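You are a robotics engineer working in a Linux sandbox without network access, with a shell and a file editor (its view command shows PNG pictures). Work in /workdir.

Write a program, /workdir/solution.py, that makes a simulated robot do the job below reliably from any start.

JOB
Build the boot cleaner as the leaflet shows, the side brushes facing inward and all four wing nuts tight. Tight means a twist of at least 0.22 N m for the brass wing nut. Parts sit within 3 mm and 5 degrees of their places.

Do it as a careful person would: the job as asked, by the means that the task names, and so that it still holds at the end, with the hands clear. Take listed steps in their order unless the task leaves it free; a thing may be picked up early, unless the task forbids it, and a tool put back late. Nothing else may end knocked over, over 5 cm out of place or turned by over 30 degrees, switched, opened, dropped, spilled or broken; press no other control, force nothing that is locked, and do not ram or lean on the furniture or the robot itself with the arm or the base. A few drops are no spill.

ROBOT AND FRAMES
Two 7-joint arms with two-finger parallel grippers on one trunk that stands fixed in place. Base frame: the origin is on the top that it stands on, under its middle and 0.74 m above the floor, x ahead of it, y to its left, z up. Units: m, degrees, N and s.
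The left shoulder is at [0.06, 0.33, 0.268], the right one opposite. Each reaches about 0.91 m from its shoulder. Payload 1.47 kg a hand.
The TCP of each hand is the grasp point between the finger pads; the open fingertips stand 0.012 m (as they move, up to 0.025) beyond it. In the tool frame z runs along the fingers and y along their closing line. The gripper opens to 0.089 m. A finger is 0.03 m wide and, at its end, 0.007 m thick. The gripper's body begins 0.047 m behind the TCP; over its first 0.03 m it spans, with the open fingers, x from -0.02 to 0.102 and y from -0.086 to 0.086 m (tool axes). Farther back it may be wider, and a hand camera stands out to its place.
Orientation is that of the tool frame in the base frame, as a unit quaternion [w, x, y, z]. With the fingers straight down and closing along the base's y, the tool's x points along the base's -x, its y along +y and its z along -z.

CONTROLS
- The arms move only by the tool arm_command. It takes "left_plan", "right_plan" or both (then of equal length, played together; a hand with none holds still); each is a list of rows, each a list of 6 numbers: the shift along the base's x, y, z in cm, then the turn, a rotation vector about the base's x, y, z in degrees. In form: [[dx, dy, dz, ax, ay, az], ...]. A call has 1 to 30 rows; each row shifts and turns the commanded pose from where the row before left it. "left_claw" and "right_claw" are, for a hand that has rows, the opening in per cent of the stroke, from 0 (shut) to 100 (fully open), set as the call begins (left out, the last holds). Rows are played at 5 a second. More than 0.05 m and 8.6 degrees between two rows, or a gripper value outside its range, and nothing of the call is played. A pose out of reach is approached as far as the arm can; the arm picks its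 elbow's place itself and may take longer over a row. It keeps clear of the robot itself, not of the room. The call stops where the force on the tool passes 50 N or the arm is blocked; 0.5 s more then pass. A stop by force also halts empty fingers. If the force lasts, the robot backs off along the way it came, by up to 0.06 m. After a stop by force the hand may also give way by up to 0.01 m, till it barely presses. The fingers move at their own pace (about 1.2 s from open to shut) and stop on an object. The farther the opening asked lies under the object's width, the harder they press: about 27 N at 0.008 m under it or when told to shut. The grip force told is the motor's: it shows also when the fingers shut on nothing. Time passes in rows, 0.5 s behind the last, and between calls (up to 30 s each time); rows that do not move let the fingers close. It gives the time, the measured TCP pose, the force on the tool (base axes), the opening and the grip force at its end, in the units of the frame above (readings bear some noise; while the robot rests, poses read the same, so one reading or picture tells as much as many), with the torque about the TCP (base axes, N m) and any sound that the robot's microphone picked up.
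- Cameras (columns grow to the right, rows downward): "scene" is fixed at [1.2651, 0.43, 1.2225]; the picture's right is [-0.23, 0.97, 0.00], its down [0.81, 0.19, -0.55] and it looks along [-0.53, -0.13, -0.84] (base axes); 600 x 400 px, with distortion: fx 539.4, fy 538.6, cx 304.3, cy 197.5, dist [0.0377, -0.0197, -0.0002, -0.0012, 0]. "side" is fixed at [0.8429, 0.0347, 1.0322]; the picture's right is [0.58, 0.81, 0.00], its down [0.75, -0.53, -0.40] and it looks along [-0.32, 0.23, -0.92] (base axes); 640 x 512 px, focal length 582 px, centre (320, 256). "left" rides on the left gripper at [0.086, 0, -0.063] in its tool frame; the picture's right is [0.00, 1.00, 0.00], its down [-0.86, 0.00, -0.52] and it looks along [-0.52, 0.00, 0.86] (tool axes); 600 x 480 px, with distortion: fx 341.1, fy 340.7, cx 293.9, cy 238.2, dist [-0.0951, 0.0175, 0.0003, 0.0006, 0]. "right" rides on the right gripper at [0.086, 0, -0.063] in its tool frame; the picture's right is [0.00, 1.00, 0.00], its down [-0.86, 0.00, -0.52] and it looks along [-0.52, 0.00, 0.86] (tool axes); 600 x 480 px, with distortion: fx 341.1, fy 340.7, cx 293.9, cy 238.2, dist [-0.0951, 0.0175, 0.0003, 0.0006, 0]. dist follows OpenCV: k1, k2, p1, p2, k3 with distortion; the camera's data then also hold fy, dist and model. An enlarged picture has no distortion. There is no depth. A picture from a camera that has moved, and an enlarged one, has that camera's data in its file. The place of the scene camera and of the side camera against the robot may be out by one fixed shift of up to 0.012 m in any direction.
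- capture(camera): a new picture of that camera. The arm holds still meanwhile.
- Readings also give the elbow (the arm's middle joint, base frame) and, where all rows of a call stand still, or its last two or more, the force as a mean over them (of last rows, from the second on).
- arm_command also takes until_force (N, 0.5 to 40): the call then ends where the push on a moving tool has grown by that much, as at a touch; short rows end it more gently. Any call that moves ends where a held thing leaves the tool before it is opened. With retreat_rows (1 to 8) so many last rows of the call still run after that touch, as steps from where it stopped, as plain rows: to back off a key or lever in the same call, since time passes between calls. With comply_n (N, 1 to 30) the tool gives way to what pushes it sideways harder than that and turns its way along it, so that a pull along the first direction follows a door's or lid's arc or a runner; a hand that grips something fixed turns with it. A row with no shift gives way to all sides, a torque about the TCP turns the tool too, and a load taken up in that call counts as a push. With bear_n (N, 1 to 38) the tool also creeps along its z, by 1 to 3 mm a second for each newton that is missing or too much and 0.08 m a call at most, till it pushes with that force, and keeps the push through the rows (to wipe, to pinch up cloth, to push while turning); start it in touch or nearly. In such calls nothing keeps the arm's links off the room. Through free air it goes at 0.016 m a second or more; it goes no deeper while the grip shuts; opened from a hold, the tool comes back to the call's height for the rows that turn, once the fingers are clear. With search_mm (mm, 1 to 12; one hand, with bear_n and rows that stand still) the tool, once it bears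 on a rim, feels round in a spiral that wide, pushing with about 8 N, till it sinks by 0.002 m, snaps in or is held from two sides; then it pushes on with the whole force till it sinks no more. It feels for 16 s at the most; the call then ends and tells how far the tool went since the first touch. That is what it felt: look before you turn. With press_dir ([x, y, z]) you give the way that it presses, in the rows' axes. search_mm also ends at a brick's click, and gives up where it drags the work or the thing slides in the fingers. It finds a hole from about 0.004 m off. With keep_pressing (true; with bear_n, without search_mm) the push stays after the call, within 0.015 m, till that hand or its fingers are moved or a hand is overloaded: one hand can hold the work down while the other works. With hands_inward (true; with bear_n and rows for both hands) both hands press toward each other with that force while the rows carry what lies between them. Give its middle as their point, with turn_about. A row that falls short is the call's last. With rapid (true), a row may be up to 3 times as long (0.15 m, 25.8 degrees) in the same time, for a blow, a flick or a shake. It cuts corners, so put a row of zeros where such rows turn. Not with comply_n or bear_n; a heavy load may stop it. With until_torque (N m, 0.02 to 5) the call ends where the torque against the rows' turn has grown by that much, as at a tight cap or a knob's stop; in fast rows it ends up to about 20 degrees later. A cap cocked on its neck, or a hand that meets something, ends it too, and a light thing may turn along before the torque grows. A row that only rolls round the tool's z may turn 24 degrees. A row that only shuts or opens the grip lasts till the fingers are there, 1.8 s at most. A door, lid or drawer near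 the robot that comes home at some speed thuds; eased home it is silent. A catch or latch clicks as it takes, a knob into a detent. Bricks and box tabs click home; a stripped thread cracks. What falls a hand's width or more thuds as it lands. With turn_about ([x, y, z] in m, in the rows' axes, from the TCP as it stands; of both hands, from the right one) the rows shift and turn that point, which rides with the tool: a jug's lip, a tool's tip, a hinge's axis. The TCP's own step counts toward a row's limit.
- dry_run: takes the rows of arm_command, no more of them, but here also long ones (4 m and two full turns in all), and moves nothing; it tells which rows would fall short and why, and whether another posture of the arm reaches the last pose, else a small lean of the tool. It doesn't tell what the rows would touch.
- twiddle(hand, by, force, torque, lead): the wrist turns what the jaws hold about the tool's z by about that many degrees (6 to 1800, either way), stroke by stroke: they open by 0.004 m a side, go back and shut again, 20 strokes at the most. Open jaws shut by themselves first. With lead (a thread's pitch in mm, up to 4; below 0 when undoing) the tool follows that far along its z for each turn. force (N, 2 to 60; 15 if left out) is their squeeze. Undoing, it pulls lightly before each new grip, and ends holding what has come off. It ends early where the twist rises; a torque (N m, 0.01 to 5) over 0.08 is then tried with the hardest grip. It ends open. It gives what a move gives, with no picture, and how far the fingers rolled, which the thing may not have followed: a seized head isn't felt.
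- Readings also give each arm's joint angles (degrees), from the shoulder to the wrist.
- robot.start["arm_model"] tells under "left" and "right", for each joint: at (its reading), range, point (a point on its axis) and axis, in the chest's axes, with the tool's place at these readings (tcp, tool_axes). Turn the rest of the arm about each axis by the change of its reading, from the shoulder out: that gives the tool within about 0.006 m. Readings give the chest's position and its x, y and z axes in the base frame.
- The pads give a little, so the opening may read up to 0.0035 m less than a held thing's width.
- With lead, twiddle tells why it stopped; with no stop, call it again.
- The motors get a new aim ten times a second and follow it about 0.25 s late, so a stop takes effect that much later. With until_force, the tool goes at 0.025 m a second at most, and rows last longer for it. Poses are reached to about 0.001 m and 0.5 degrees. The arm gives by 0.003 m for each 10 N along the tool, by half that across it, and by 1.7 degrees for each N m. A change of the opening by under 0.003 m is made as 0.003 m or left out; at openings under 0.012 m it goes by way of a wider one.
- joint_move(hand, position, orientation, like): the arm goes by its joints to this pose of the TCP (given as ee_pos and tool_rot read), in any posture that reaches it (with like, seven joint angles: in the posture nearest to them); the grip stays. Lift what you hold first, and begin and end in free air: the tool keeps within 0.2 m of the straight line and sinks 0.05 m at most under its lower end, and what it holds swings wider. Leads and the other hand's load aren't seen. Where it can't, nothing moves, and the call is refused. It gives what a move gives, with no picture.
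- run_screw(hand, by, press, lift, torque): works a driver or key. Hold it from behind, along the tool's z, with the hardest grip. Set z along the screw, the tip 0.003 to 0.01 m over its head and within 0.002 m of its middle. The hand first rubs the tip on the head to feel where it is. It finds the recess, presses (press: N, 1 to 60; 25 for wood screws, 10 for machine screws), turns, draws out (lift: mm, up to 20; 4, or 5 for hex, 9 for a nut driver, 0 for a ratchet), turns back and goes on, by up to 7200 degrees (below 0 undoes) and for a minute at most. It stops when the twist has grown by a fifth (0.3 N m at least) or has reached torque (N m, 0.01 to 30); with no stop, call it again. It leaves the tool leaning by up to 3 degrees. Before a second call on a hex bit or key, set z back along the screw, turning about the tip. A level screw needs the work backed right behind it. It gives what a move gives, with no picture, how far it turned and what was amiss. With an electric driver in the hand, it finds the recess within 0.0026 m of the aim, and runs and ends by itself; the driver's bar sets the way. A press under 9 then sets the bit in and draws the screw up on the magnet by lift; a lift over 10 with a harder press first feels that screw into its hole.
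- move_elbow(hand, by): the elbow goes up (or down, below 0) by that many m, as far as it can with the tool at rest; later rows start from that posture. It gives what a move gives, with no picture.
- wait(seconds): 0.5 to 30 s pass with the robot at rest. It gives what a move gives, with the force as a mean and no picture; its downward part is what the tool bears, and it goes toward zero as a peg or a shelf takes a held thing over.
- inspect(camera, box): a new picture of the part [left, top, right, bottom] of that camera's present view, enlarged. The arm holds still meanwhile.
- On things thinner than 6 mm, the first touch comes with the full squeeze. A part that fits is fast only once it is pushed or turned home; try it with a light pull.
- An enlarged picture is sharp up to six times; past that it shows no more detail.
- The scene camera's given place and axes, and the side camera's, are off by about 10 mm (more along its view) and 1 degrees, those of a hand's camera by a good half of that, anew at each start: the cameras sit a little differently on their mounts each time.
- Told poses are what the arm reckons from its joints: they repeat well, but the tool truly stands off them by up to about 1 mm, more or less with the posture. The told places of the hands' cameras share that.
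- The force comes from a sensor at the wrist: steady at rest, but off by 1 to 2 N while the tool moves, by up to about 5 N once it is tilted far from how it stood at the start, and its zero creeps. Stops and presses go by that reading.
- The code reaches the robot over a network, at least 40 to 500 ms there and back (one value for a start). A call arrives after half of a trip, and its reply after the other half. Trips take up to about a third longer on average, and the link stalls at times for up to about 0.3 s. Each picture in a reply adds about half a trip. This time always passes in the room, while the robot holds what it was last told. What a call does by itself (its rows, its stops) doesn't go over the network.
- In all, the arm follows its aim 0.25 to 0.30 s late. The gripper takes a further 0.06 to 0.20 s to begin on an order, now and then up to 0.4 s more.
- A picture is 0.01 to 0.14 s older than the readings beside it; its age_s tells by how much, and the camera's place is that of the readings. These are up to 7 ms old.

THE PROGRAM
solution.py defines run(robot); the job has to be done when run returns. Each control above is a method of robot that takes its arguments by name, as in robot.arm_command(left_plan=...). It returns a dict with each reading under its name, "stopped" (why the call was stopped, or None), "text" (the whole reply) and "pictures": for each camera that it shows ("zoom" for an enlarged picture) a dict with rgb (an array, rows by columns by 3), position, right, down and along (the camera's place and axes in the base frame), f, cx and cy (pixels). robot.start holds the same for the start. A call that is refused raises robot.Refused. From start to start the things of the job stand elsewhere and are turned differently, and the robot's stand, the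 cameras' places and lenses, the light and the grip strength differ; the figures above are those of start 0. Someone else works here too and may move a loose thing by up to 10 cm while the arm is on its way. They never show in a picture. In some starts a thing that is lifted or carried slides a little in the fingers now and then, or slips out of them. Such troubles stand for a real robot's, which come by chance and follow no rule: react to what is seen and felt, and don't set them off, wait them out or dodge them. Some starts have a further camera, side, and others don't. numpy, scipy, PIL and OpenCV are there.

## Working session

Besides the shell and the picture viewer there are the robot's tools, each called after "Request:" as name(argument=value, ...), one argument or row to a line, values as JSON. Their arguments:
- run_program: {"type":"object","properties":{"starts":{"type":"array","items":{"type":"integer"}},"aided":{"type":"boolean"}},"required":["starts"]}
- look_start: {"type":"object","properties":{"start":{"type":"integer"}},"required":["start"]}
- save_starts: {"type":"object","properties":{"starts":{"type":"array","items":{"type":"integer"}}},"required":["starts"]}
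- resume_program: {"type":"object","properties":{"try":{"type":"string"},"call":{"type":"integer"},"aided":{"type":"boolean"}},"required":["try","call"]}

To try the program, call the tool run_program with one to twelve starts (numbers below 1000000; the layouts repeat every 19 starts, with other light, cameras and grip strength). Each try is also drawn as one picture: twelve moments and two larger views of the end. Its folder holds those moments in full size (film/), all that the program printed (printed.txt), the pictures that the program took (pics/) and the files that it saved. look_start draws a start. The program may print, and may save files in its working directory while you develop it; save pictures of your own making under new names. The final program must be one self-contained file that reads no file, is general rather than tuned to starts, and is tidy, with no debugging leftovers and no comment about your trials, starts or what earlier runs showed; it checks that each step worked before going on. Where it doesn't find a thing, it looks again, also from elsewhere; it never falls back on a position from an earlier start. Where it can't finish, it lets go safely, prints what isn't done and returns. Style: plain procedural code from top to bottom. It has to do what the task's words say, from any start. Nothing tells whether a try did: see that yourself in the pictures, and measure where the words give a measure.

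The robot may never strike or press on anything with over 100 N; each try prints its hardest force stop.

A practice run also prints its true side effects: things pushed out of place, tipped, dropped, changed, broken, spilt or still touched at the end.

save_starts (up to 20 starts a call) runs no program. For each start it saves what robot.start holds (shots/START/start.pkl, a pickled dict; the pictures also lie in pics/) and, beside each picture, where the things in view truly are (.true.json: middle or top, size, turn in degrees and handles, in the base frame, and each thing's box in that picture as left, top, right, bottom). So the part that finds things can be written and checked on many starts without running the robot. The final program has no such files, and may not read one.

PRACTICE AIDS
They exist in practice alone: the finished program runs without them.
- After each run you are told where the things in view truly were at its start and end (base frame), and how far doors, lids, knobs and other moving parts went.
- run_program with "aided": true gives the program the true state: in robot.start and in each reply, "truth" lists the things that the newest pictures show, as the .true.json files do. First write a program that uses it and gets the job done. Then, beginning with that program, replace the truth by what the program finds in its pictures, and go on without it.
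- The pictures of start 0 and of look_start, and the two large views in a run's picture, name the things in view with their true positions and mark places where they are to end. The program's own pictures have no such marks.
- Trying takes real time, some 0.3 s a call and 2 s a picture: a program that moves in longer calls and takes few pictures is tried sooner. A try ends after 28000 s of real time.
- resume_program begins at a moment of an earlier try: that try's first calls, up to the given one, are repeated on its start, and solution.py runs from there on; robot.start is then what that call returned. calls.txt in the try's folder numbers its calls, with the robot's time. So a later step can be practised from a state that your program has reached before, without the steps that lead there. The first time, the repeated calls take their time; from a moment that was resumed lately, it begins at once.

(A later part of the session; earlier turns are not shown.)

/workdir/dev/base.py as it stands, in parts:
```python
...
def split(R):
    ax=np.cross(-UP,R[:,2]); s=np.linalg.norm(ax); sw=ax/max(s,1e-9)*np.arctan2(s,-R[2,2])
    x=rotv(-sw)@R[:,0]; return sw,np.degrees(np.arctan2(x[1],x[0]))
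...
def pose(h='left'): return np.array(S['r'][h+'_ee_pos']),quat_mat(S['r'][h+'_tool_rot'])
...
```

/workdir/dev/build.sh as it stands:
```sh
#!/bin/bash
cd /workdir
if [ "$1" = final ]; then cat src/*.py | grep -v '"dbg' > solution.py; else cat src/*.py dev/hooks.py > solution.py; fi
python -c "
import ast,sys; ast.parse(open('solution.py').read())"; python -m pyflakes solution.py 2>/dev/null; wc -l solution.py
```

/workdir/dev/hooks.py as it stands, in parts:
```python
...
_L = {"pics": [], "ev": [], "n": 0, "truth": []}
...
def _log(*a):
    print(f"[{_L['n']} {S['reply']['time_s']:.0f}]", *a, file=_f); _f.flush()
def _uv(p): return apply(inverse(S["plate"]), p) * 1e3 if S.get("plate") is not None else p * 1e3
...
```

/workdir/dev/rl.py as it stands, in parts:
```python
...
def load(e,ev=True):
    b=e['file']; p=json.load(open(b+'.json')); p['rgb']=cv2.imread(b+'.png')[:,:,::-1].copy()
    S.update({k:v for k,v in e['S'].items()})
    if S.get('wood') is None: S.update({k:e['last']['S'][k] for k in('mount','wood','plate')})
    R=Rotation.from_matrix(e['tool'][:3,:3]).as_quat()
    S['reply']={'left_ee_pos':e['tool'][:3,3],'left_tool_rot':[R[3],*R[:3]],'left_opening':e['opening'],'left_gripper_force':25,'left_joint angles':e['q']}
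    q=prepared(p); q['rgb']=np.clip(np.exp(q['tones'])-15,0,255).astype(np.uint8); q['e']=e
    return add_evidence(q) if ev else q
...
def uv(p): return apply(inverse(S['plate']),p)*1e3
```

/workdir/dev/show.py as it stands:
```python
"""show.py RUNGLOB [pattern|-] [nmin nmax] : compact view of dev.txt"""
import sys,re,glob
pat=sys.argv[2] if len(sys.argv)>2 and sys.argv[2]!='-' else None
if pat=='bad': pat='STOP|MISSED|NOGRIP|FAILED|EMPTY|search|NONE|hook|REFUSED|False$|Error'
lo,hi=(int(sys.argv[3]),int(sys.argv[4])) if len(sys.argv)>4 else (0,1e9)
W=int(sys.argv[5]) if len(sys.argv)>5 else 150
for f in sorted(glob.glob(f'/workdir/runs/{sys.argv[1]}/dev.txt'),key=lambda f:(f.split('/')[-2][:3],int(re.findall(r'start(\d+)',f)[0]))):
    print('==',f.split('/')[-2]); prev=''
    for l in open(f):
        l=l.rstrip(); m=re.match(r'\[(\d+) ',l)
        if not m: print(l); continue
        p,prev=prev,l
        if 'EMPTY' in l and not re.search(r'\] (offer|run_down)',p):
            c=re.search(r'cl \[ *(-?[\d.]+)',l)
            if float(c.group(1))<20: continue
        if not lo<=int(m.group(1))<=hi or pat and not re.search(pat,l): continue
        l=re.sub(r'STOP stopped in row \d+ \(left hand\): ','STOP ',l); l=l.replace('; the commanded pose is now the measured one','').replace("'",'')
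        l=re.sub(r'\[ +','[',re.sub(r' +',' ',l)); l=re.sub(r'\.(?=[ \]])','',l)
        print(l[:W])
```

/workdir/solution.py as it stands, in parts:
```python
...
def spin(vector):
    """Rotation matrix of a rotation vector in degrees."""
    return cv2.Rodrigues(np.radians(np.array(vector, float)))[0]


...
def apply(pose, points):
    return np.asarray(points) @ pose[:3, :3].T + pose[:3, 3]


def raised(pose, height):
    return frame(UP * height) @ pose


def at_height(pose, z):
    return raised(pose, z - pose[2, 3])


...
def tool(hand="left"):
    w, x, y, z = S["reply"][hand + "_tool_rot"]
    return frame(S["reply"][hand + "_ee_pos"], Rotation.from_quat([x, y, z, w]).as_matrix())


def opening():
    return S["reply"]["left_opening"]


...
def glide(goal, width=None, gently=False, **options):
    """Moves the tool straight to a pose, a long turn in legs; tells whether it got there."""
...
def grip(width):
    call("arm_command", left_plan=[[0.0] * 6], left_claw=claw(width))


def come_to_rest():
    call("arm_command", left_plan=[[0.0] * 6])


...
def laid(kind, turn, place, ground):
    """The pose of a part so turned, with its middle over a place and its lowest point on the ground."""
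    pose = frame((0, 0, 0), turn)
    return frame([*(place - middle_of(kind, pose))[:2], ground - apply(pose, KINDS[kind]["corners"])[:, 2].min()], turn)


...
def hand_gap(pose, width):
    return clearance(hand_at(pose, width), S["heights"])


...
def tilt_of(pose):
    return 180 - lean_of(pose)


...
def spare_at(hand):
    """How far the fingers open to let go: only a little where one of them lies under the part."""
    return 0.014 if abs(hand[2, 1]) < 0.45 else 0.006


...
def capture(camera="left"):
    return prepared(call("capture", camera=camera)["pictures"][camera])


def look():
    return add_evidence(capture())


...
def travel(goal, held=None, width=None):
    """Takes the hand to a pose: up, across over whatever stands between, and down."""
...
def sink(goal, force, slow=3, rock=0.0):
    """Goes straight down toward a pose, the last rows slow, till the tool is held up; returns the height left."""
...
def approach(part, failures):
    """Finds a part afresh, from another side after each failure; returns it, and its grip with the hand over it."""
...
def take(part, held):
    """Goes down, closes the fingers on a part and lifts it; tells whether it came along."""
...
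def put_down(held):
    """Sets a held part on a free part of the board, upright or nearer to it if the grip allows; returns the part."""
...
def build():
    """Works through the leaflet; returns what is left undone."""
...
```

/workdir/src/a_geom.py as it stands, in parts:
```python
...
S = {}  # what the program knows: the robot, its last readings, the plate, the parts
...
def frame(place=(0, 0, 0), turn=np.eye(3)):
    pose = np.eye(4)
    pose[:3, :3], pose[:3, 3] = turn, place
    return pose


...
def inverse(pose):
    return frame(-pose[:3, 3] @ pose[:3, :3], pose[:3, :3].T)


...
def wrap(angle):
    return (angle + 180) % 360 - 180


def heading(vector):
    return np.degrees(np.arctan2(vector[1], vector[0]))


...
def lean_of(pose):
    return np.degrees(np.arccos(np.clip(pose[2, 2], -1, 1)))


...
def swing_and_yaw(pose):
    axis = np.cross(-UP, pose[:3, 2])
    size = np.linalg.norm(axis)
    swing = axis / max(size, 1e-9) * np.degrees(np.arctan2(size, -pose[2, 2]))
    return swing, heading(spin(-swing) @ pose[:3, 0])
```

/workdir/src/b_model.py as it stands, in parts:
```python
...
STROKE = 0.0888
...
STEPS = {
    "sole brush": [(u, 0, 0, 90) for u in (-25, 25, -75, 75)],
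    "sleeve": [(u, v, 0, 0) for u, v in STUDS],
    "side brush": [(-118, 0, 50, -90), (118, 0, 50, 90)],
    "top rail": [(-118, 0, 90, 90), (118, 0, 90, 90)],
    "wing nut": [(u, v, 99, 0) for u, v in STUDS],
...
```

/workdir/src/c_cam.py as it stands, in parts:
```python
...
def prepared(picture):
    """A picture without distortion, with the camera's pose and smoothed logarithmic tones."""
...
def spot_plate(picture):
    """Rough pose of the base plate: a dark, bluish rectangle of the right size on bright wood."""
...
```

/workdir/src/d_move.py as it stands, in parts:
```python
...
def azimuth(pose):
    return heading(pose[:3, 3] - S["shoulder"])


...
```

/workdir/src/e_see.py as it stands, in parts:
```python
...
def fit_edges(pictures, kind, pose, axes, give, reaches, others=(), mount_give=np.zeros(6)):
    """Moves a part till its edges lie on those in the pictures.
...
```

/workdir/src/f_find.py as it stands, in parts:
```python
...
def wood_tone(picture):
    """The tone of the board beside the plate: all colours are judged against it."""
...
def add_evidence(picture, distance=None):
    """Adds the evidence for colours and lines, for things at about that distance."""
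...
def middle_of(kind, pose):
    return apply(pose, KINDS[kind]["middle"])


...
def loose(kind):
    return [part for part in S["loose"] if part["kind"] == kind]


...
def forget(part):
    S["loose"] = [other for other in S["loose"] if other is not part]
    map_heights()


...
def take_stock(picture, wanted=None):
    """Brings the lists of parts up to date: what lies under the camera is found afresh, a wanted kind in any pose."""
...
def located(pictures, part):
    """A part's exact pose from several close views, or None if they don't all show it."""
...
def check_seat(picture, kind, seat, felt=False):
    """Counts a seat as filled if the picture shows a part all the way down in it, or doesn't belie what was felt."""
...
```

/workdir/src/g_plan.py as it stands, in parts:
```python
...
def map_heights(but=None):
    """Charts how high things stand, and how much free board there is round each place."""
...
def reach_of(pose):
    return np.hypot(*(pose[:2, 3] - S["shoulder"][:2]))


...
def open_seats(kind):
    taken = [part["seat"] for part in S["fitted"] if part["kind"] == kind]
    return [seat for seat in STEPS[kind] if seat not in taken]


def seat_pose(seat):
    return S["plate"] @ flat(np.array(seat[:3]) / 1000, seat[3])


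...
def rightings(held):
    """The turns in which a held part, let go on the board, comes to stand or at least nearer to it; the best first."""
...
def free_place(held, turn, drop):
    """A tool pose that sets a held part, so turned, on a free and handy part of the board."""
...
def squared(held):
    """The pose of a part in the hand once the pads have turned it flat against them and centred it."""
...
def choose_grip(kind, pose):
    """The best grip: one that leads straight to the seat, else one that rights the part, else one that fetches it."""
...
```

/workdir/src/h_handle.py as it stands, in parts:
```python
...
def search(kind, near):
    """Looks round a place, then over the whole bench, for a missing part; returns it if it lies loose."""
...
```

```bash
cd /workdir && python dev/show.py '050_*' 'put_down|take.*lean (9|1[0-9])[0-9]' 0 99999 170 | grep -E '==|wing' | head -150
```

```text
== 050_start190
[527 878] take ok wing nut [39 -186 1] lean 90 -> pitch 0 roll 0 yaw 126 w 40.3 proper True at [-18.2 -0 17.2] F 25.8
[553 929] take ok wing nut [185 -71 1] lean 90 -> pitch 38 roll -0 yaw 119 w 40.3 proper True at [4.2 0 30.4] F 25.6
[564 950] put_down wing nut [200 -100 6] lean 22 tilt 30
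[635 1116] take ok wing nut [107 -187 1] lean 90 -> pitch -0 roll -0 yaw 69 w 40.3 proper True at [-18.2 0 16.8] F 25.7
[658 1151] take ok wing nut [110 -163 1] lean 90 -> pitch -0 roll 0 yaw 70 w 40.3 proper True at [-17.9 0 16.8] F 19.4
[673 1179] put_down wing nut [200 -100 6] lean 22 tilt 68
[746 1353] take ok wing nut [176 -173 1] lean 90 -> pitch 0 roll 0 yaw -77 w 40.3 proper True at [-17.8 0 17.6] F 25.8
[757 1376] put_down wing nut [200 -120 5] lean 22 tilt 68
[831 1549] take ok wing nut [-160 -188 1] lean 90 -> pitch 0 roll 0 yaw 159 w 40.3 proper True at [-14 -0 16.8] F 19.1
[843 1571] put_down wing nut [-160 -140 8] lean 22 tilt 68
== 050_start192
[544 826] take ok wing nut [-140 -147 0] lean 90 -> pitch 0 roll 0 yaw 96 w 40.3 proper True at [-17.7 0 17.9] F 21.8
[556 846] put_down wing nut [-200 -121 4] lean 22 tilt 68
[629 1009] take ok wing nut [197 -143 0] lean 90 -> pitch 0 roll 0 yaw -42 w 40.3 proper True at [-14.1 -0 17.2] F 21.3
[640 1028] put_down wing nut [-160 -141 7] lean 22 tilt 69
[714 1184] take ok wing nut [-213 -188 0] lean 90 -> pitch -30 roll 0 yaw -15 w 40.3 proper True at [-15.2 0 26.3] F 21.8
[726 1203] put_down wing nut [-220 -121 3] lean 11 tilt 49
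[797 1356] take ok wing nut [-309 -161 0] lean 90 -> pitch 0 roll -0 yaw -7 w 40.3 proper True at [-18.1 0 18 ] F 21.8
[809 1376] put_down wing nut [-300 -120 4] lean 22 tilt 69
== 050_start193
[562 881] take ok wing nut [67 -171 1] lean 90 -> pitch -0 roll -0 yaw -36 w 40.3 proper True at [-18.5 0 16.8] F 20.9
[575 903] put_down wing nut [-201 -99 6] lean 22 tilt 68
[655 1072] take ok wing nut [-191 -178 1] lean 90 -> pitch -0 roll -0 yaw 111 w 40.3 proper True at [-18 0 18] F 20.4
[666 1091] put_down wing nut [-200 -120 5] lean 22 tilt 68
[742 1259] take ok wing nut [233 -173 1] lean 90 -> pitch 30 roll 0 yaw 20 w 16.1 proper False at [-0.8 10.6 25.8] F 25.7
[754 1281] put_down wing nut [221 40 1] lean 90 tilt 30
[771 1306] take ok wing nut [227 42 1] lean 90 -> pitch 0 roll 0 yaw 27 w 40.3 proper True at [-18.2 -0 17.3] F 20.2
[781 1325] put_down wing nut [-199 -100 3] lean 22 tilt 68
[864 1504] take ok wing nut [284 -159 1] lean 90 -> pitch 38 roll 0 yaw -22 w 15.2 proper False at [-1.7 10.6 27.4] F 26.4
[876 1526] put_down wing nut [220 40 2] lean 90 tilt 38
[892 1549] take ok wing nut [226 39 1] lean 90 -> pitch 0 roll 0 yaw 30 w 40.3 proper True at [-17.7 0 17.2] F 20.3
[903 1571] put_down wing nut [-202 -100 6] lean 22 tilt 68
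== 050_start194
[482 725] take ok wing nut [-10 -170 0] lean 90 -> pitch 0 roll 0 yaw 101 w 40.5 proper True at [-17.7 -0 17.8] F 21.8
[496 749] put_down wing nut [200 -120 5] lean 22 tilt 68
[591 950] put_down wing nut [201 -120 1] lean 78 tilt 0
[609 977] take ok wing nut [199 -118 0] lean 90 -> pitch -0 roll 0 yaw -22 w 40.5 proper True at [-18.4 0 18 ] F 21.7
[622 998] put_down wing nut [200 -120 3] lean 22 tilt 67
[694 1158] take ok wing nut [-164 -183 0] lean 90 -> pitch 0 roll 0 yaw -30 w 40.5 proper True at [-17.6 -0 17.6] F 21.1
[705 1178] put_down wing nut [-159 -139 4] lean 22 tilt 68
[780 1337] take ok wing nut [-318 -188 0] lean 90 -> pitch 0 roll 0 yaw 80 w 40.5 proper True at [-18.4 -0 18.4] F 18.1
[790 1355] put_down wing nut [-160 -139 4] lean 22 tilt 68
== 050_start195
[643 950] take ok wing nut [10 -190 0] lean 90 -> pitch 0 roll -0 yaw 12 w 40.3 proper True at [-18.2 0 18 ] F 24.1
[654 968] put_down wing nut [-199 -120 5] lean 22 tilt 68
[806 1277] take ok wing nut [-342 -151 0] lean 90 -> pitch -0 roll -0 yaw 155 w 40.3 proper True at [-17.5 -0 17.5] F 24.2
[819 1298] put_down wing nut [-341 -120 5] lean 22 tilt 68
[892 1452] take ok wing nut [-68 -227 -7] lean 90 -> pitch -0 roll -0 yaw -68 w 39.3 proper True at [-17.9 0 15.9] F 27.2
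[904 1473] put_down wing nut [-200 -121 4] lean 22 tilt 67
== 050_start197
[556 806] take ok wing nut [-67 -192 -0] lean 90 -> pitch 0 roll -0 yaw 112 w 40.5 proper True at [-18.2 0 17.9] F 26.3
[567 824] put_down wing nut [-200 -100 4] lean 22 tilt 68
[649 986] take ok wing nut [-150 -170 -0] lean 90 -> pitch 0 roll 0 yaw -70 w 40.5 proper True at [-17.5 -0 18.1] F 25.9
[660 1004] put_down wing nut [-200 -120 4] lean 22 tilt 68
[791 1279] take ok wing nut [-267 -171 -0] lean 90 -> pitch 0 roll 0 yaw -123 w 40.5 proper True at [-17.9 -0 18.4] F 26.8
[805 1302] put_down wing nut [-279 -120 4] lean 22 tilt 68
== 050_start199
[525 873] take ok wing nut [-15 -183 0] lean 90 -> pitch 0 roll 0 yaw -113 w 40.5 proper True at [-18.5 -0 17.1] F 27.0
[540 901] put_down wing nut [-200 -120 5] lean 22 tilt 68
[614 1065] take ok wing nut [110 -190 0] lean 90 -> pitch 0 roll 0 yaw -31 w 40.5 proper True at [-18.1 -0 17.2] F 27.0
[627 1088] put_down wing nut [-200 -121 4] lean 22 tilt 68
[705 1264] take ok wing nut [192 -150 0] lean 90 -> pitch -30 roll -0 yaw 110 w 40.5 proper True at [-8.1 0 30.1] F 27.0
[717 1288] put_down wing nut [200 0 5] lean 11 tilt 49
[798 1466] take ok wing nut [-267 -174 0] lean 90 -> pitch -0 roll 0 yaw -115 w 40.5 proper True at [-18.1 0 17.7] F 27.6
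[810 1490] put_down wing nut [-279 -120 5] lean 22 tilt 68
== 050_start201
[517 699] take ok wing nut [64 -157 0] lean 90 -> pitch 0 roll 0 yaw -48 w 40.3 proper True at [-18.7 -0 18.1] F 27.2
[527 715] put_down wing nut [200 -120 4] lean 22 tilt 68
[601 869] take ok wing nut [160 -187 0] lean 90 -> pitch -0 roll 0 yaw -105 w 40.3 proper True at [-17.5 0 18.1] F 27.2
[614 892] put_down wing nut [201 -120 5] lean 22 tilt 68
[689 1049] take ok wing nut [-224 -179 0] lean 90 -> pitch 0 roll 0 yaw -9 w 40.3 proper True at [17.5 0 17.8] F 27.9
[701 1068] put_down wing nut [-159 -140 0] lean 90 tilt 0
[720 1094] take ok wing nut [-160 -139 0] lean 90 -> pitch 0 roll 0 yaw 29 w 40.3 proper True at [-17.9 -0 17.4] F 27.5
[732 1111] put_down wing nut [-159 -140 4] lean 22 tilt 68
[804 1260] take ok wing nut [-388 -103 0] lean 90 -> pitch 0 roll 0 yaw 8 w 40.3 proper True at [18 -0 18] F 27.8
[814 1277] put_down wing nut [-159 -140 -0] lean 90 tilt 0
[833 1302] take ok wing nut [-161 -138 0] lean 90 -> pitch -0 roll -0 yaw 24 w 40.3 proper True at [-17.7 0 17.9] F 27.1
[845 1320] put_down wing nut [-160 -140 4] lean 22 tilt 68
== 050_start203
[545 802] take ok wing nut [-14 -153 1] lean 90 -> pitch -0 roll -0 yaw 42 w 40.3 proper True at [-17.4 -0 17.4] F 22.3
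[555 819] put_down wing nut [-200 -120 6] lean 22 tilt 68
[625 963] take ok wing nut [115 -159 1] lean 90 -> pitch -0 roll -0 yaw -18 w 40.3 proper True at [-18.2 -0 16.7] F 18.7
[637 982] put_down wing nut [-199 -121 5] lean 22 tilt 68
[766 1259] take ok wing nut [-367 -134 1] lean 90 -> pitch -0 roll 0 yaw -85 w 40.3 proper True at [-18.2 0 17.1] F 22.4
[778 1280] put_down wing nut [-360 -119 6] lean 22 tilt 68
== 050_start205
[578 991] take ok wing nut [3 -160 -0] lean 90 -> pitch -0 roll -0 yaw 53 w 40.3 proper True at [-18.7 0 18.4] F 27.5
[588 1012] put_down wing nut [-200 -119 4] lean 22 tilt 68
[682 1222] put_down wing nut [-200 -120 3] lean 77 tilt 14
[703 1256] take ok wing nut [-201 -121 -0] lean 90 -> pitch -0 roll -0 yaw 42 w 40.3 proper True at [-17.7 0 17.2] F 27.3
[713 1276] put_down wing nut [-200 -120 4] lean 22 tilt 68
[795 1468] put_down wing nut [221 40 3] lean 0 tilt 15
[867 1643] take ok wing nut [-321 -167 -0] lean 90 -> pitch 0 roll 0 yaw -7 w 40.3 proper True at [18 -0 17.5] F 27.3
[881 1669] put_down wing nut [-320 -120 0] lean 90 tilt 0
[898 1698] take ok wing nut [-319 -118 -0] lean 90 -> pitch -0 roll -0 yaw -21 w 40.3 proper True at [-18.6 0 18.4] F 27.3
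[908 1718] put_down wing nut [-320 -120 3] lean 22 tilt 68
== 050_start206
[489 777] take ok wing nut [-41 -189 1] lean 90 -> pitch -0 roll 0 yaw 39 w 40.3 proper True at [-18.4 -0 18 ] F 25.6
[500 798] put_down wing nut [200 -99 8] lean 22 tilt 68
[568 952] take ok wing nut [93 -184 1] lean 90 -> pitch 0 roll 0 yaw 53 w 40.3 proper True at [-18.6 0 17.4] F 25.1
[581 977] put_down wing nut [199 -100 5] lean 22 tilt 68
[655 1153] take ok wing nut [-142 -165 1] lean 90 -> pitch 0 roll 0 yaw -51 w 40.3 proper True at [18.1 0 17.3] F 25.5
[667 1174] put_down wing nut [-160 -140 1] lean 90 tilt 0
[685 1203] take ok wing nut [-160 -139 1] lean 90 -> pitch 0 roll -0 yaw 29 w 40.3 proper True at [-18.1 -0 17.3] F 25.5
[696 1222] put_down wing nut [-160 -140 5] lean 22 tilt 68
[768 1386] take ok wing nut [184 -180 1] lean 90 -> pitch -0 roll -0 yaw -19 w 40.3 proper True at [-17.7 -0 17.2] F 25.5
[780 1407] put_down wing nut [200 -120 4] lean 22 tilt 68
== 050_start207
[598 814] take ok wing nut [-33 -163 0] lean 90 -> pitch -0 roll 0 yaw -117 w 40.3 proper True at [-18 0 17.9] F 27.8
[612 836] put_down wing nut [-240 -140 4] lean 22 tilt 68
[691 998] take ok wing nut [122 -212 -8] lean 91 -> pitch -0 roll -0 yaw -37 w 20.8 proper False at [-8.8 -9.3 16.7] F 27.9
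[703 1016] put_down wing nut [221 1 9] lean 91 tilt 22
[718 1037] take ok wing nut [220 3 0] lean 90 -> pitch 0 roll -0 yaw -22 w 40.3 proper True at [-17.1 -0 17.8] F 27.2
[730 1058] put_down wing nut [260 20 4] lean 22 tilt 68
[802 1208] take ok wing nut [-169 -190 0] lean 90 -> pitch -0 roll -0 yaw -79 w 40.3 proper True at [-17.8 0 17.5] F 27.1
[813 1226] put_down wing nut [-180 -140 4] lean 22 tilt 67
[885 1369] take ok wing nut [-404 -101 0] lean 90 -> pitch 0 roll 0 yaw -24 w 40.3 proper True at [-17.9 -0 17.8] F 27.5
[895 1386] put_down wing nut [-219 -139 4] lean 22 tilt 68
```

```bash
cd /workdir && cat > dev/offl.py <<'E'
"""offline state for a try without hook logs"""
import sys; sys.path.insert(0,'/workdir/dev')
from rl import *
import rl, os
def files(run): return sorted((x[:-4] for x in glob.glob(f'/workdir/runs/{run}/pics/*_left.png') if not x.split('/')[-1].startswith('000')),key=lambda x:int(x.split('/')[-1].split('_')[0]))
_d=np.array([-0.52,0,0.86]);_d/=np.linalg.norm(_d)
CAM=frame([0.086,0,-0.063],np.column_stack([Y,np.cross(_d,Y),_d]))
def pic_of(b,o=STROKE):
    p=json.load(open(b+'.json')); p['rgb']=cv2.imread(b+'.png')[:,:,::-1].copy()
    l,_,r=np.linalg.svd(np.column_stack([p[k] for k in('right','down','along')]))
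    T=frame(p['position'],l@r)@inverse(CAM); R=Rotation.from_matrix(T[:3,:3]).as_quat()
    S['reply']={'left_ee_pos':T[:3,3],'left_tool_rot':[R[3],*R[:3]],'left_opening':o,'left_gripper_force':0,'left_joint angles':[0]*7}
    q=prepared(p); q['rgb']=np.clip(np.exp(q['tones'])-15,0,255).astype(np.uint8); return q
def calib(run):
    F=files(run); S.update(mount=np.zeros(6),fitted=[],loose=[])
    P=[pic_of(b) for b in F[:7]]; S['plate']=spot_plate(P[0])
    S['plate'],share=fit_edges(P,'plate',S['plate'],S['plate'],[30,30,1,0,0,3],[25,14,8,4,3,2,2,1.5,1,1,0.7],mount_give=[10,10,10,1.5,1.5,1.5])
    S['wood']=wood_tone(P[5]); return share
def built(nut_seats):
    S['fitted']=[{'kind':k,'seat':s,'pose':seat_pose(s)} for k in STEPS for s in STEPS[k] if k!='wing nut' or s in nut_seats]; map_heights()
E
cat > tmp/t198.py <<'E'
import sys; sys.path.insert(0,'/workdir/dev')
from offl import *
print(calib('051_start198'),S['mount'],S['plate'][:3,3],heading(S['plate'][:3,0]))
F={int(b.split('/')[-1].split('_')[0]):b for b in files('051_start198')}
built([])
p=add_evidence(pic_of(F[1797]))
for n in (1400,1351,1344):
    p=add_evidence(pic_of(F[n]))
    for s in open_seats('wing nut'): check_seat(p,'wing nut',s)
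print(open_seats('wing nut'))
pickle.dump({k:S[k] for k in('mount','plate','wood','fitted')},open('/workdir/tmp/s198.pkl','wb'))
seq=[n for n in F if n>=1415 and n<1960]
for a,b in zip(seq,seq[1:]):
    pa=add_evidence(pic_of(F[a]))
    if pa['tool'][2,3]<0.17: continue
    pb=add_evidence(pic_of(F[b],0.054))
    S['loose']=[]; take_stock(pa,'wing nut')
    if not loose('wing nut') or pb['tool'][2,3]>0.17: print(a,'-'); continue
    part=loose('wing nut')[0]; pose=located([pa,pb],part)
    if pose is None: print(a,'none'); continue
    part['pose']=pose
    h=choose_grip('wing nut',pose)
    print(a,uv(middle_of('wing nut',pose)).round(),'lean',round(lean_of(pose)),'axis vs az',round(wrap(heading(pose[:3,2])-azimuth(pose))),'reach',round(reach_of(pose),3),'->',h and f"pitch {np.degrees(np.arcsin(h['tool'][2,0])):.0f} yaw {wrap(swing_and_yaw(h['tool'])[1]-azimuth(h['tool'])):.0f} proper {h['proper']} at {h['pose'][:3,3]*1e3}",end=' ')
    if h:
        forget(part); h['pose']=squared(h); R=Rotation.from_matrix(h['tool'][:3,:3]).as_quat(); S['reply'].update(left_ee_pos=h['tool'][:3,3],left_tool_rot=[R[3],*R[:3]])
        rs=rightings(h); print('rightings',[(round(lean_of(t)), (lambda p: None if p is None else uv(p[:3,3]).round().tolist())(free_place(h,t,0.004))) for t in rs])
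E
python tmp/t198.py
```

```text
0.41829953 [-3.5 -4.4 -3.5 -0.1 -0.3  0.2] [0.5 0.3 0. ] 44.99384186906138Traceback (most recent call last):
  File "/workdir/tmp/t198.py", line 8, in <module>
    p=add_evidence(pic_of(F[n]))
                          ~^^^
KeyError: 1400
```

```bash
cd /workdir && ls runs/051_start198/pics | grep left.png | sort -n | awk -F_ '$1>1330{printf "%s ",$1}'; sed -i 's/(1400,1351,1344)/[min(F,key=lambda k:abs(k-m)) for m in (1400,1351,1344)]/' tmp/t198.py; python tmp/t198.py
```

```text
1344 1351 1358 1374 1409 1415 1420 1444 1448 1463 1468 1476 1501 1505 1526 1531 1552 1557 1578 1583 1604 1609 1631 1636 1657 1662 1684 1689 1714 1722 1741 1745 1766 1770 1791 1797 1817 1821 1839 1845 1858 1863 1868 1892 1897 1920 1925 1949 1956 1974 2009 2014 0.41829953 [-3.5 -4.4 -3.5 -0.1 -0.3  0.2] [0.5 0.3 0. ] 44.99384186906138
[(118, 50, 99, 0)]
1415 [-211.  -95.    0.] lean 123 axis vs az -150 reach 0.445 -> pitch 0 yaw 32 proper True at [22.1 -0.  12. ] rightings [(88, [-220.0, -101.0, 23.0])]
1444 [-220. -101.    1.] lean 90 axis vs az -32 reach 0.431 -> pitch 0 yaw -31 proper True at [-18.   0.  17.] rightings [(22, [-233.0, -100.0, 19.0])]
1463 -
1468 [-173.  -78.    0.] lean 123 axis vs az 69 reach 0.431 -> pitch -15 yaw -98 proper False at [12.8  3.5 12.2] rightings []
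1501 [-198.  -99.    0.] lean 123 axis vs az 43 reach 0.437 -> pitch 0 yaw 41 proper True at [-15.1  -0.   12. ] rightings [(88, [-204.0, -97.0, 19.0])]
1526 [-200. -100.    0.] lean 123 axis vs az -19 reach 0.436 -> pitch 0 yaw -18 proper True at [-15.1   0.   12. ] rightings [(88, [-204.0, -97.0, 19.0])]
1552 [-193. -103.    0.] lean 123 axis vs az 40 reach 0.443 -> pitch 0 yaw 38 proper True at [-15.1   0.   12. ] rightings [(88, [-204.0, -97.0, 19.0])]
1578 [-193. -103.    0.] lean 123 axis vs az 40 reach 0.443 -> pitch 0 yaw 39 proper True at [-15.1  -0.   12. ] rightings [(88, [-204.0, -97.0, 19.0])]
1604 [-199. -100.    0.] lean 123 axis vs az -21 reach 0.437 -> pitch 0 yaw -20 proper True at [-15.1   0.   12. ] rightings [(88, [-204.0, -97.0, 19.0])]
1631 [-193. -103.    0.] lean 123 axis vs az 41 reach 0.443 -> pitch 0 yaw 40 proper True at [-15.1  -0.   12. ] rightings [(88, [-204.0, -97.0, 19.0])]
1657 [-200. -101.    0.] lean 123 axis vs az -20 reach 0.438 -> pitch 0 yaw -19 proper True at [-15.1   0.   12. ] rightings [(88, [-204.0, -97.0, 19.0])]
1684 [-199. -100.    0.] lean 123 axis vs az -20 reach 0.437 -> pitch 0 yaw -20 proper True at [-15.1   0.   12. ] rightings [(88, [-204.0, -97.0, 19.0])]
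1714 [-193. -103.    0.] lean 123 axis vs az 39 reach 0.443 -> pitch 0 yaw 38 proper True at [-15.1  -0.   12. ] rightings [(88, [-204.0, -97.0, 19.0])]
1741 [-193. -103.    0.] lean 123 axis vs az 40 reach 0.443 -> pitch 0 yaw 39 proper True at [-15.1  -0.   12. ] rightings [(88, [-204.0, -97.0, 19.0])]
1766 [-199.  -99.    0.] lean 123 axis vs az -21 reach 0.437 -> pitch 0 yaw -20 proper True at [-15.1   0.   12. ] rightings [(88, [-204.0, -97.0, 19.0])]
1791 [-200. -101.    0.] lean 123 axis vs az -20 reach 0.437 -> pitch 0 yaw -20 proper True at [-15.1   0.   12. ] rightings [(88, [-204.0, -97.0, 19.0])]
1817 [-192. -104.    0.] lean 123 axis vs az 40 reach 0.445 -> pitch 0 yaw 39 proper True at [-15.1   0.   12. ] rightings [(88, [-204.0, -97.0, 19.0])]
1839 [-193. -103.    0.] lean 123 axis vs az 39 reach 0.444 -> pitch 0 yaw 38 proper True at [-15.1   0.   12. ] rightings [(88, [-204.0, -97.0, 19.0])]
1858 -
1863 [-189. -104.    0.] lean 123 axis vs az 30 reach 0.444 -> pitch 0 yaw 44 proper False at [-8.6 -3.8 12.1] rightings []
1892 [-198.  -99.    0.] lean 123 axis vs az 15 reach 0.436 -> pitch 0 yaw 30 proper False at [-8.6 -3.8 12. ] rightings []
1920 [-201.  -96.    1.] lean 90 axis vs az 19 reach 0.431 -> pitch 0 yaw 18 proper True at [-14.   0.  17.] rightings [(22, [-214.0, -100.0, 15.0])]
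1949 [-202. -100.    3.] lean 0 axis vs az 26 reach 0.444 -> pitch 0 yaw -106 proper True at [-0.   0.  32.8] rightings [(0, [-200.0, -100.0, 25.0]), (0, [-200.0, -100.0, 25.0])]
```

```bash
cd /workdir && python - <<'E'
import glob,re
for f in sorted(glob.glob('runs/0[3-5]*/dev.txt'))+sorted(glob.glob('runs/02[7-9]*/dev.txt')):
    L=[re.sub(r' +',' ',l.strip()) for l in open(f) if re.search(r'\] (take|put_down) .*wing nut',l)]
    for i,l in enumerate(L):
        if 'take' in l and re.search(r'lean 1[12]\d',l):
            print(f.split('/')[1],'|',l[l.index('take')+5:][:105].replace('wing nut ',''),'|',*[x[x.index(']')+1:][:52].replace('wing nut ','') for x in L[i+1:i+3]])
E
```

```text
031_start186 | ok [-227. -121. 0.] lean 123 -> pitch -0 roll 0 yaw -71 w 40.3 proper True at [-14.7 0. 12. ] F  |  put_down [-239. -120. -0.] lean 123 tilt 1  take ok [-239. -120. 0.] lean 123 -> pitch
031_start186 | ok [-239. -120. 0.] lean 123 -> pitch 0 roll 0 yaw 3 w 40.3 proper True at [-15.6 0. 12.2] F 27. |  put_down [-240. -120. 3.] lean 88 tilt 35  take ok [-236. -125. 0.] lean 123 -> pitch
031_start186 | ok [-236. -125. 0.] lean 123 -> pitch -0 roll 0 yaw 29 w 40.3 proper True at [-14.4 -0. 12.4] F  |  put_down [-241. -121. 3.] lean 88 tilt 34  take ok [-239. -122. 1.] lean 90 -> pitch 
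027_start134 | ok [-223. -82. 0.] lean 123 -> pitch 0 roll 0 yaw 11 w 40.4 proper True at [22.1 0. 11.9] F 24.5 |  put_down [-220. -100. 2.] lean 88 tilt 35  take ok [-221. -99. 1.] lean 90 -> pitch -
027_start134 | ok [-328. -127. 0.] lean 123 -> pitch 0 roll 0 yaw -22 w 40.4 proper True at [-15.4 -0. 10.9] F  |  put_down [-340. -120. 0.] lean 123 tilt 0  take ok [-340. -120. 0.] lean 123 -> pitch
027_start134 | ok [-340. -120. 0.] lean 123 -> pitch 0 roll 0 yaw -6 w 40.4 proper True at [-14.9 0. 12. ] F 24 |  put_down [-340. -119. 4.] lean 88 tilt 35  take ok [-341. -119. 1.] lean 90 -> pitch 
027_start135 | MISSED [-235. -103. -0.] lean 123 -> pitch -0 roll -0 yaw 29 w 40.4 proper True at [21.8 0. 12.2 |  take ok [-233. -105. 1.] lean 90 -> pitch   take ok [-233. -100. 3.] lean 0 -> pitch 0
027_start141 | ok [ 228. -207. -10.] lean 123 -> pitch 38 roll -0 yaw -47 w 20.0 proper False at [-17.8 4.5 13. |  put_down [220. 40. -0.] lean 123 tilt 38  take ok [219. 38. -1.] lean 123 -> pitch 0
027_start141 | ok [219. 38. -1.] lean 123 -> pitch 0 roll 0 yaw -45 w 40.3 proper True at [-15.3 -0. 13.3] F 27 |  put_down [221. 40. 1.] lean 88 tilt 35  take ok [220. 39. 0.] lean 90 -> pitch -0 
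029_start170 | ok [-154. -144. -1.] lean 123 -> pitch -0 roll -0 yaw 50 w 40.4 proper True at [-19.2 -0. 13.8]  |  put_down [-159. -140. -0.] lean 88 tilt 35  take ok [-159. -141. -0.] lean 90 -> pitch
```

```bash
cd /workdir && cat > dev/exp.py <<'E'
"""exp.py BODYFILE : dev build that restores the state of start 198 and runs the body"""
import sys,os,pickle,base64,zlib
os.system('/workdir/dev/build.sh >/dev/null')
st=pickle.load(open('/workdir/shots/0/start.pkl','rb')); s=pickle.load(open('/workdir/tmp/s198.pkl','rb'))
blob=pickle.dumps((s,st['arm_model']))
open('/workdir/solution.py','a').write(f'''
import base64,zlib
def _run(robot):
    s,am=_pk.loads(zlib.decompress(base64.b64decode({base64.b64encode(zlib.compress(blob))!r})))
    r=robot.start
    arm={{k:np.array(v,float) for k,v in am['left'].items()}}; chest=frame(r['chest position'],np.array(r['chest axes']).T)
    S.update(s); S.update(robot=robot,reply=r,arm=arm,chest=chest,shoulder=apply(chest,arm['point'][0]),loose=[],doubts=[],misses=[],searches=-1); map_heights()
    body()
'''+open(sys.argv[1]).read())
E
cat > tmp/b1.py <<'E'
def tr(tag):
    capture()
    T=[t for t in _L["truth"] if t["name"]=="brass wing nut" and t["centre"][2]<0.1]
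    _log("TR",tag,[(np.round(_uv(np.array(t["centre"])),1).tolist(),t["tilt"],t["yaw"]) for t in T],"tool",_uv(tool()[:3,3]),"F",S["reply"]["left_ft_force"],"o",opening())
def put(held,lean,verbose,up=0.0007,force=3):
    kind="wing nut"
    turns=[spin(side*lean*held["pose"][1,:3]) for side in (1,-1)]
    turn=min(turns,key=lambda t:tilt_of(laid(kind,t,np.zeros(3),0)@inverse(held["pose"])))
    place=free_place(held,turn,0.004)
    if place is None: _log("TR no place"); return put_down(held)
    travel(raised(place,0.035),held); come_to_rest()
    if verbose: tr("above")
    sink(at_height(tool(), place[2, 3] - np.clip(hand_gap(place, opening()) - 0.002, -0.002, 0.008)), force, slow=10)
    _log("TR below place",(place-tool())[2,3]*1e3,"gap",hand_gap(place,opening())*1e3)
    if verbose: tr("sunk")
    part, width = {"kind": kind, "pose": tool() @ held["pose"]}, held["width"] + spare_at(tool())
    glide(raised(tool(), np.clip(0.0005 - hand_gap(tool(), width), up, up+0.0001)))
    if verbose: tr("eased")
    grip(width)
    tr("open")
    glide(raised(tool(), 0.05), gently=True)
    S["loose"].append(part); map_heights(); return part
def body():
    take_stock(look(),"wing nut"); part=loose("wing nut")[0]
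    todo=[(88,1),(88,1),(88,1),(80,1),(80,1),(72,1),(72,1)]
    for _ in range(22):
        if not todo: break
        if not part: part=search("wing nut",tool()[:3,3])
        part,held=approach(part,0)
        if not held or not take(part,held): part=None; continue
        if lean_of(part["pose"])>105 and held["proper"]:
            _log("TR ---",todo[0]); part=put(held,*todo.pop(0))
        elif held["proper"] and lean_of(part["pose"])>45: part=put(held,123,0)
        else: part=put(held,60,0) if held["proper"] else put_down(held)
E
python dev/exp.py tmp/b1.py && python -m pyflakes solution.py
```

```text
python3.13: No module named pyflakes
```

Request:
resume_program(
  try="051_start198",
  call=1506,
  aided=true,
)

```text
start 198: the program ran to its end; ended at 2752 s after 277 calls; force stops 0; side effects: none; picture: runs/052_start198/film.png
truly, at the start (base frame, m): sole brush middle [0.385, 0.223, 0.03], turned 45.0 degrees; sole brush middle [0.342, 0.179, 0.03], turned 45.0 degrees; sole brush middle [0.654, 0.491, 0.03], turned 45.0 degrees; sole brush middle [0.698, 0.535, 0.03], turned 45.0 degrees; side brush middle [0.291, 0.128, 0.029], turned 45.0 degrees; top rail middle [0.243, 0.08, 0.021], turned 45.0 degrees; side brush middle [0.675, 0.637, 0.029], turned -136.0 degrees; top rail middle [0.797, 0.634, 0.021], turned 45.0 degrees; spacer sleeve middle [0.682, 0.31, 0.034], turned 109.0 degrees; spacer sleeve middle [0.397, 0.08, 0.034], turned 27.0 degrees; spacer sleeve middle [0.744, 0.372, 0.034], turned -29.0 degrees; spacer sleeve middle [0.796, 0.488, 0.034], turned -49.0 degrees; brass wing nut middle [0.377, -0.012, 0.017], turned 2.0 degrees; brass wing nut middle [0.753, 0.313, 0.017], turned -17.0 degrees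; brass wing nut middle [0.714, 0.258, 0.017], turned -58.0 degrees; brass wing nut middle [0.826, 0.37, 0.017], turned 105.0 degrees
truly, at the end (base frame, m): sole brush middle [0.513, 0.33, 0.038], turned 45.0 degrees; sole brush middle [0.478, 0.294, 0.038], turned 45.0 degrees; sole brush middle [0.549, 0.365, 0.038], turned 45.0 degrees; sole brush middle [0.584, 0.4, 0.038], turned 45.0 degrees; side brush middle [0.458, 0.273, 0.087], turned 45.0 degrees; top rail middle [0.448, 0.263, 0.111], turned 45.0 degrees; side brush middle [0.604, 0.421, 0.087], turned -135.0 degrees; top rail middle [0.615, 0.431, 0.111], turned 45.0 degrees; spacer sleeve middle [0.65, 0.394, 0.042], turned 141.0 degrees; spacer sleeve middle [0.483, 0.228, 0.042], turned 14.0 degrees; spacer sleeve middle [0.578, 0.465, 0.042], turned -5.0 degrees; spacer sleeve middle [0.412, 0.299, 0.042], turned -1.0 degrees; brass wing nut middle [0.412, 0.299, 0.126], turned 171.0 degrees; brass wing nut middle [0.482, 0.228, 0.126], turned -14.0 degrees; brass wing nut middle [0.649, 0.395, 0.126], turned 1.0 degrees; brass wing nut middle [0.485, 0.126, 0.017], turned -84.0 degrees
calls 277 time 2752.2 cpu 53
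```

```bash
cd /workdir && md5sum tmp/solution_final_051.py && python dev/show.py '052_*' 'TR|take|STOP|touch|Error' 0 99999 175 | head -120; cat runs/052_start198/printed.txt | tail
```

```text
31563c411b78f02c338b7d3e584ece66  tmp/solution_final_051.py
== 052_start198
[17 2383] take ok wing nut [-193 -103 0] lean 123 -> pitch 0 roll 0 yaw 39 w 40.4 proper True at [-15.4 0 11.6] F 25.5
[17 2383] TR --- (88, 1)
[24 2392] TR above [([-200.4, -99.2, 35.6], 88, -75.0)] tool [-204 -97.4 54.2] F [0.8, 0.4, -0.7] o 0.0404
[25 2395] TR below place -2.105541187158541 gap -0.8612504974744202
[26 2395] TR sunk [([-201.1, -99.9, 2.6], 88, -75.0)] tool [-204.5 -97.3 21.4] F [1.0, 0.8, -0.6] o 0.0404
[28 2396] TR eased [([-200.4, -99.2, 3.6], 88, -75.0)] tool [-204.4 -97.5 22.1] F [1.1, 0.6, -0.5] o 0.0404
[30 2397] TR open [([-194.7, -103.5, -0.4], 123, -77.0)] tool [-204.4 -97.5 22 ] F [1.0, 0.7, -0.4] o 0.0544
[47 2425] take ok wing nut [-194 -103 0] lean 123 -> pitch -0 roll -0 yaw 38 w 40.4 proper True at [-15.6 -0 12 ] F 25.4
[47 2425] TR --- (88, 1)
[54 2434] TR above [([-200.4, -100.6, 36.6], 87, -74.0)] tool [-204.3 -98.1 54.6] F [1.0, 0.5, -0.3] o 0.0404
[55 2437] TR below place -2.2840416771600647 gap -0.45057643529071434
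[56 2437] TR sunk [([-201.1, -99.9, 3.6], 87, -74.0)] tool [-204.7 -98 22 ] F [1.0, 0.8, -0.3] o 0.0404
[58 2438] TR eased [([-201.1, -99.9, 3.6], 87, -74.0)] tool [-204.7 -97.8 22 ] F [1.2, 0.8, -0.2] o 0.0404
[60 2439] TR open [([-194.7, -103.5, -0.4], 123, -76.0)] tool [-204.7 -97.8 22 ] F [1.1, 0.8, 0.1] o 0.0544
[77 2467] take ok wing nut [-195 -103 0] lean 123 -> pitch 0 roll 0 yaw 39 w 40.4 proper True at [-14.6 0 11.8] F 25.5
[77 2467] TR --- (88, 1)
[83 2475] TR above [([-200.4, -99.2, 35.6], 88, -74.0)] tool [-204.2 -96.8 53.8] F [0.8, 0.4, -0.9] o 0.0404
[84 2478] TR below place -2.4488573021346425 gap -1.2115378286541993
[85 2478] TR sunk [([-200.4, -99.2, 3.6], 88, -74.0)] tool [-204.4 -97.2 21.4] F [0.8, 0.3, -0.2] o 0.0404
[87 2479] TR eased [([-200.4, -99.2, 3.6], 88, -74.0)] tool [-204.5 -97.1 21.4] F [0.6, 0.3, -0.4] o 0.0404
[89 2480] TR open [([-198.9, -100.6, 0.6], 90, -75.0)] tool [-204.5 -97.1 21.4] F [0.6, 0.5, -0.2] o 0.0544
[106 2504] take ok wing nut [-199 -100 1] lean 90 -> pitch -0 roll -0 yaw 43 w 40.4 proper True at [-18.2 -0 17.2] F 22.8
[106 2504] TR no place
[113 2518] touch [sink, put_down, put] [-212.6 -99.7 19.1] F [1.0, 0.6, 0.1] M 0.07
[114 2519] touch [sink, put_down, put] [-212.7 -99.7 19.1] F [1.2, 0.7, 0.1] M 0.08
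[137 2550] take ok wing nut [-203 -100 3] lean 0 -> pitch -0 roll -0 yaw -106 w 40.0 proper True at [-0 0 33.2] F 22.9
[150 2572] TR below place -2.656169271340096 gap -0.5239536952982293
[153 2574] TR open [([-208.8, -113.4, -0.4], 123, -171.0)] tool [-209.8 -116.6 19.2] F [1.3, 0.3, -0.7] o 0.054
[172 2605] take ok wing nut [-208 -113 0] lean 123 -> pitch 0 roll -0 yaw -53 w 40.4 proper True at [-15.3 -0 11.7] F 25.5
[172 2605] TR --- (80, 1)
[181 2616] TR above [([-219.4, -119.7, 37.6], 79, -90.0)] tool [-225.2 -114.2 54.3] F [1.1, 0.5, -0.7] o 0.0404
[182 2620] TR below place -2.337518047422556 gap 0.0656490077946513
[183 2620] TR sunk [([-220.2, -120.4, 5.6], 79, -90.0)] tool [-225.6 -114.6 22.1] F [1.4, 0.5, -0.2] o 0.0404
[185 2621] TR eased [([-220.2, -120.4, 5.6], 79, -90.0)] tool [-225.4 -114.5 22 ] F [1.3, 0.7, -0.1] o 0.0404
[187 2622] TR open [([-213.1, -127.5, -0.4], 123, -92.0)] tool [-225.2 -114.4 22.9] F [1.2, 0.6, -0.3] o 0.0544
[204 2650] take ok wing nut [-213 -127 0] lean 123 -> pitch 0 roll -0 yaw 26 w 40.4 proper True at [-15.8 -0 12 ] F 25.6
[204 2650] TR --- (80, 1)
[211 2658] TR above [([-199.6, -121.1, 37.6], 80, -89.0)] tool [-204.6 -115.4 55.6] F [0.9, 0.6, -0.5] o 0.0404
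[212 2662] TR below place -1.4947748742056912 gap 0.61786955214101
[213 2662] TR sunk [([-199.6, -119.7, 4.6], 80, -89.0)] tool [-204.7 -114.6 21.8] F [1.2, 0.6, -0.4] o 0.0404
[215 2663] TR eased [([-199.6, -119.7, 4.6], 80, -89.0)] tool [-204.9 -114.6 21.9] F [1.3, 0.7, -0.6] o 0.0404
[217 2664] TR open [([-194.0, -126.8, -0.4], 123, -92.0)] tool [-204.6 -114.9 22 ] F [1.3, 0.6, -0.5] o 0.0544
[234 2692] take ok wing nut [-193 -126 0] lean 123 -> pitch 0 roll 0 yaw 23 w 40.4 proper True at [-14.9 0 11.9] F 25.9
[234 2692] TR --- (72, 1)
[240 2700] TR above [([-201.1, -119.7, 37.6], 72, -89.0)] tool [-207.1 -112.7 54.2] F [1.2, 0.6, -0.5] o 0.0404
[241 2703] TR below place -1.1902832296435129 gap 0.9183542063045564
[242 2703] TR sunk [([-200.4, -120.4, 4.6], 72, -89.0)] tool [-206.8 -112.7 20.8] F [1.2, 0.5, -0.3] o 0.0404
[244 2704] TR eased [([-199.6, -119.7, 5.6], 72, -89.0)] tool [-206.9 -112.5 21.9] F [1.5, 0.7, -0.5] o 0.0404
[246 2706] TR open [([-193.3, -127.5, -0.4], 123, -91.0)] tool [-206.9 -112.4 21.8] F [1.5, 0.7, -0.3] o 0.0544
[264 2735] take ok wing nut [-193 -127 0] lean 123 -> pitch -0 roll -0 yaw 25 w 40.4 proper True at [-15.2 0 11.9] F 25.2
[264 2735] TR --- (72, 1)
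[265 2737] STOP the held thing left the tool [glide, travel, put] [-188.5 -131.3 91.6] F [1.1, 0.5, -0.5] M 0.0
[268 2740] TR above [([-188.3, -129.6, -0.4], 123, -88.0)] tool [-188.5 -131.3 91.5] F [1.2, 0.6, -0.6] o 0.0324
[269 2745] touch [sink, put, body] [-188.6 -131.9 27.4] F [1.4, -0.2, 0.2] M 0.0
[270 2746] touch [sink, put, body] [-188.1 -131.5 24 ] F [1.0, 0.6, -0.2] M 0.01
[271 2747] touch [sink, put, body] [-188 -131.6 24 ] F [1.3, 0.9, -0.2] M 0.0
[271 2747] TR below place -4.210906756058772 gap 0.6356446148483088
[272 2747] TR sunk [([-188.3, -124.0, 0.6], 92, -84.0)] tool [-188 -131.6 24 ] F [1.3, 0.9, -0.2] o 0.0312
[274 2748] TR eased [([-188.3, -124.0, 0.6], 90, -84.0)] tool [-189 -131.5 24.9] F [1.2, 0.4, -0.6] o 0.0308
[276 2750] TR open [([-188.3, -124.0, 0.6], 90, -84.0)] tool [-188.9 -131.3 24.8] F [1.1, 0.5, -0.7] o 0.0548
calls 277 time 2752.2 cpu 53
```

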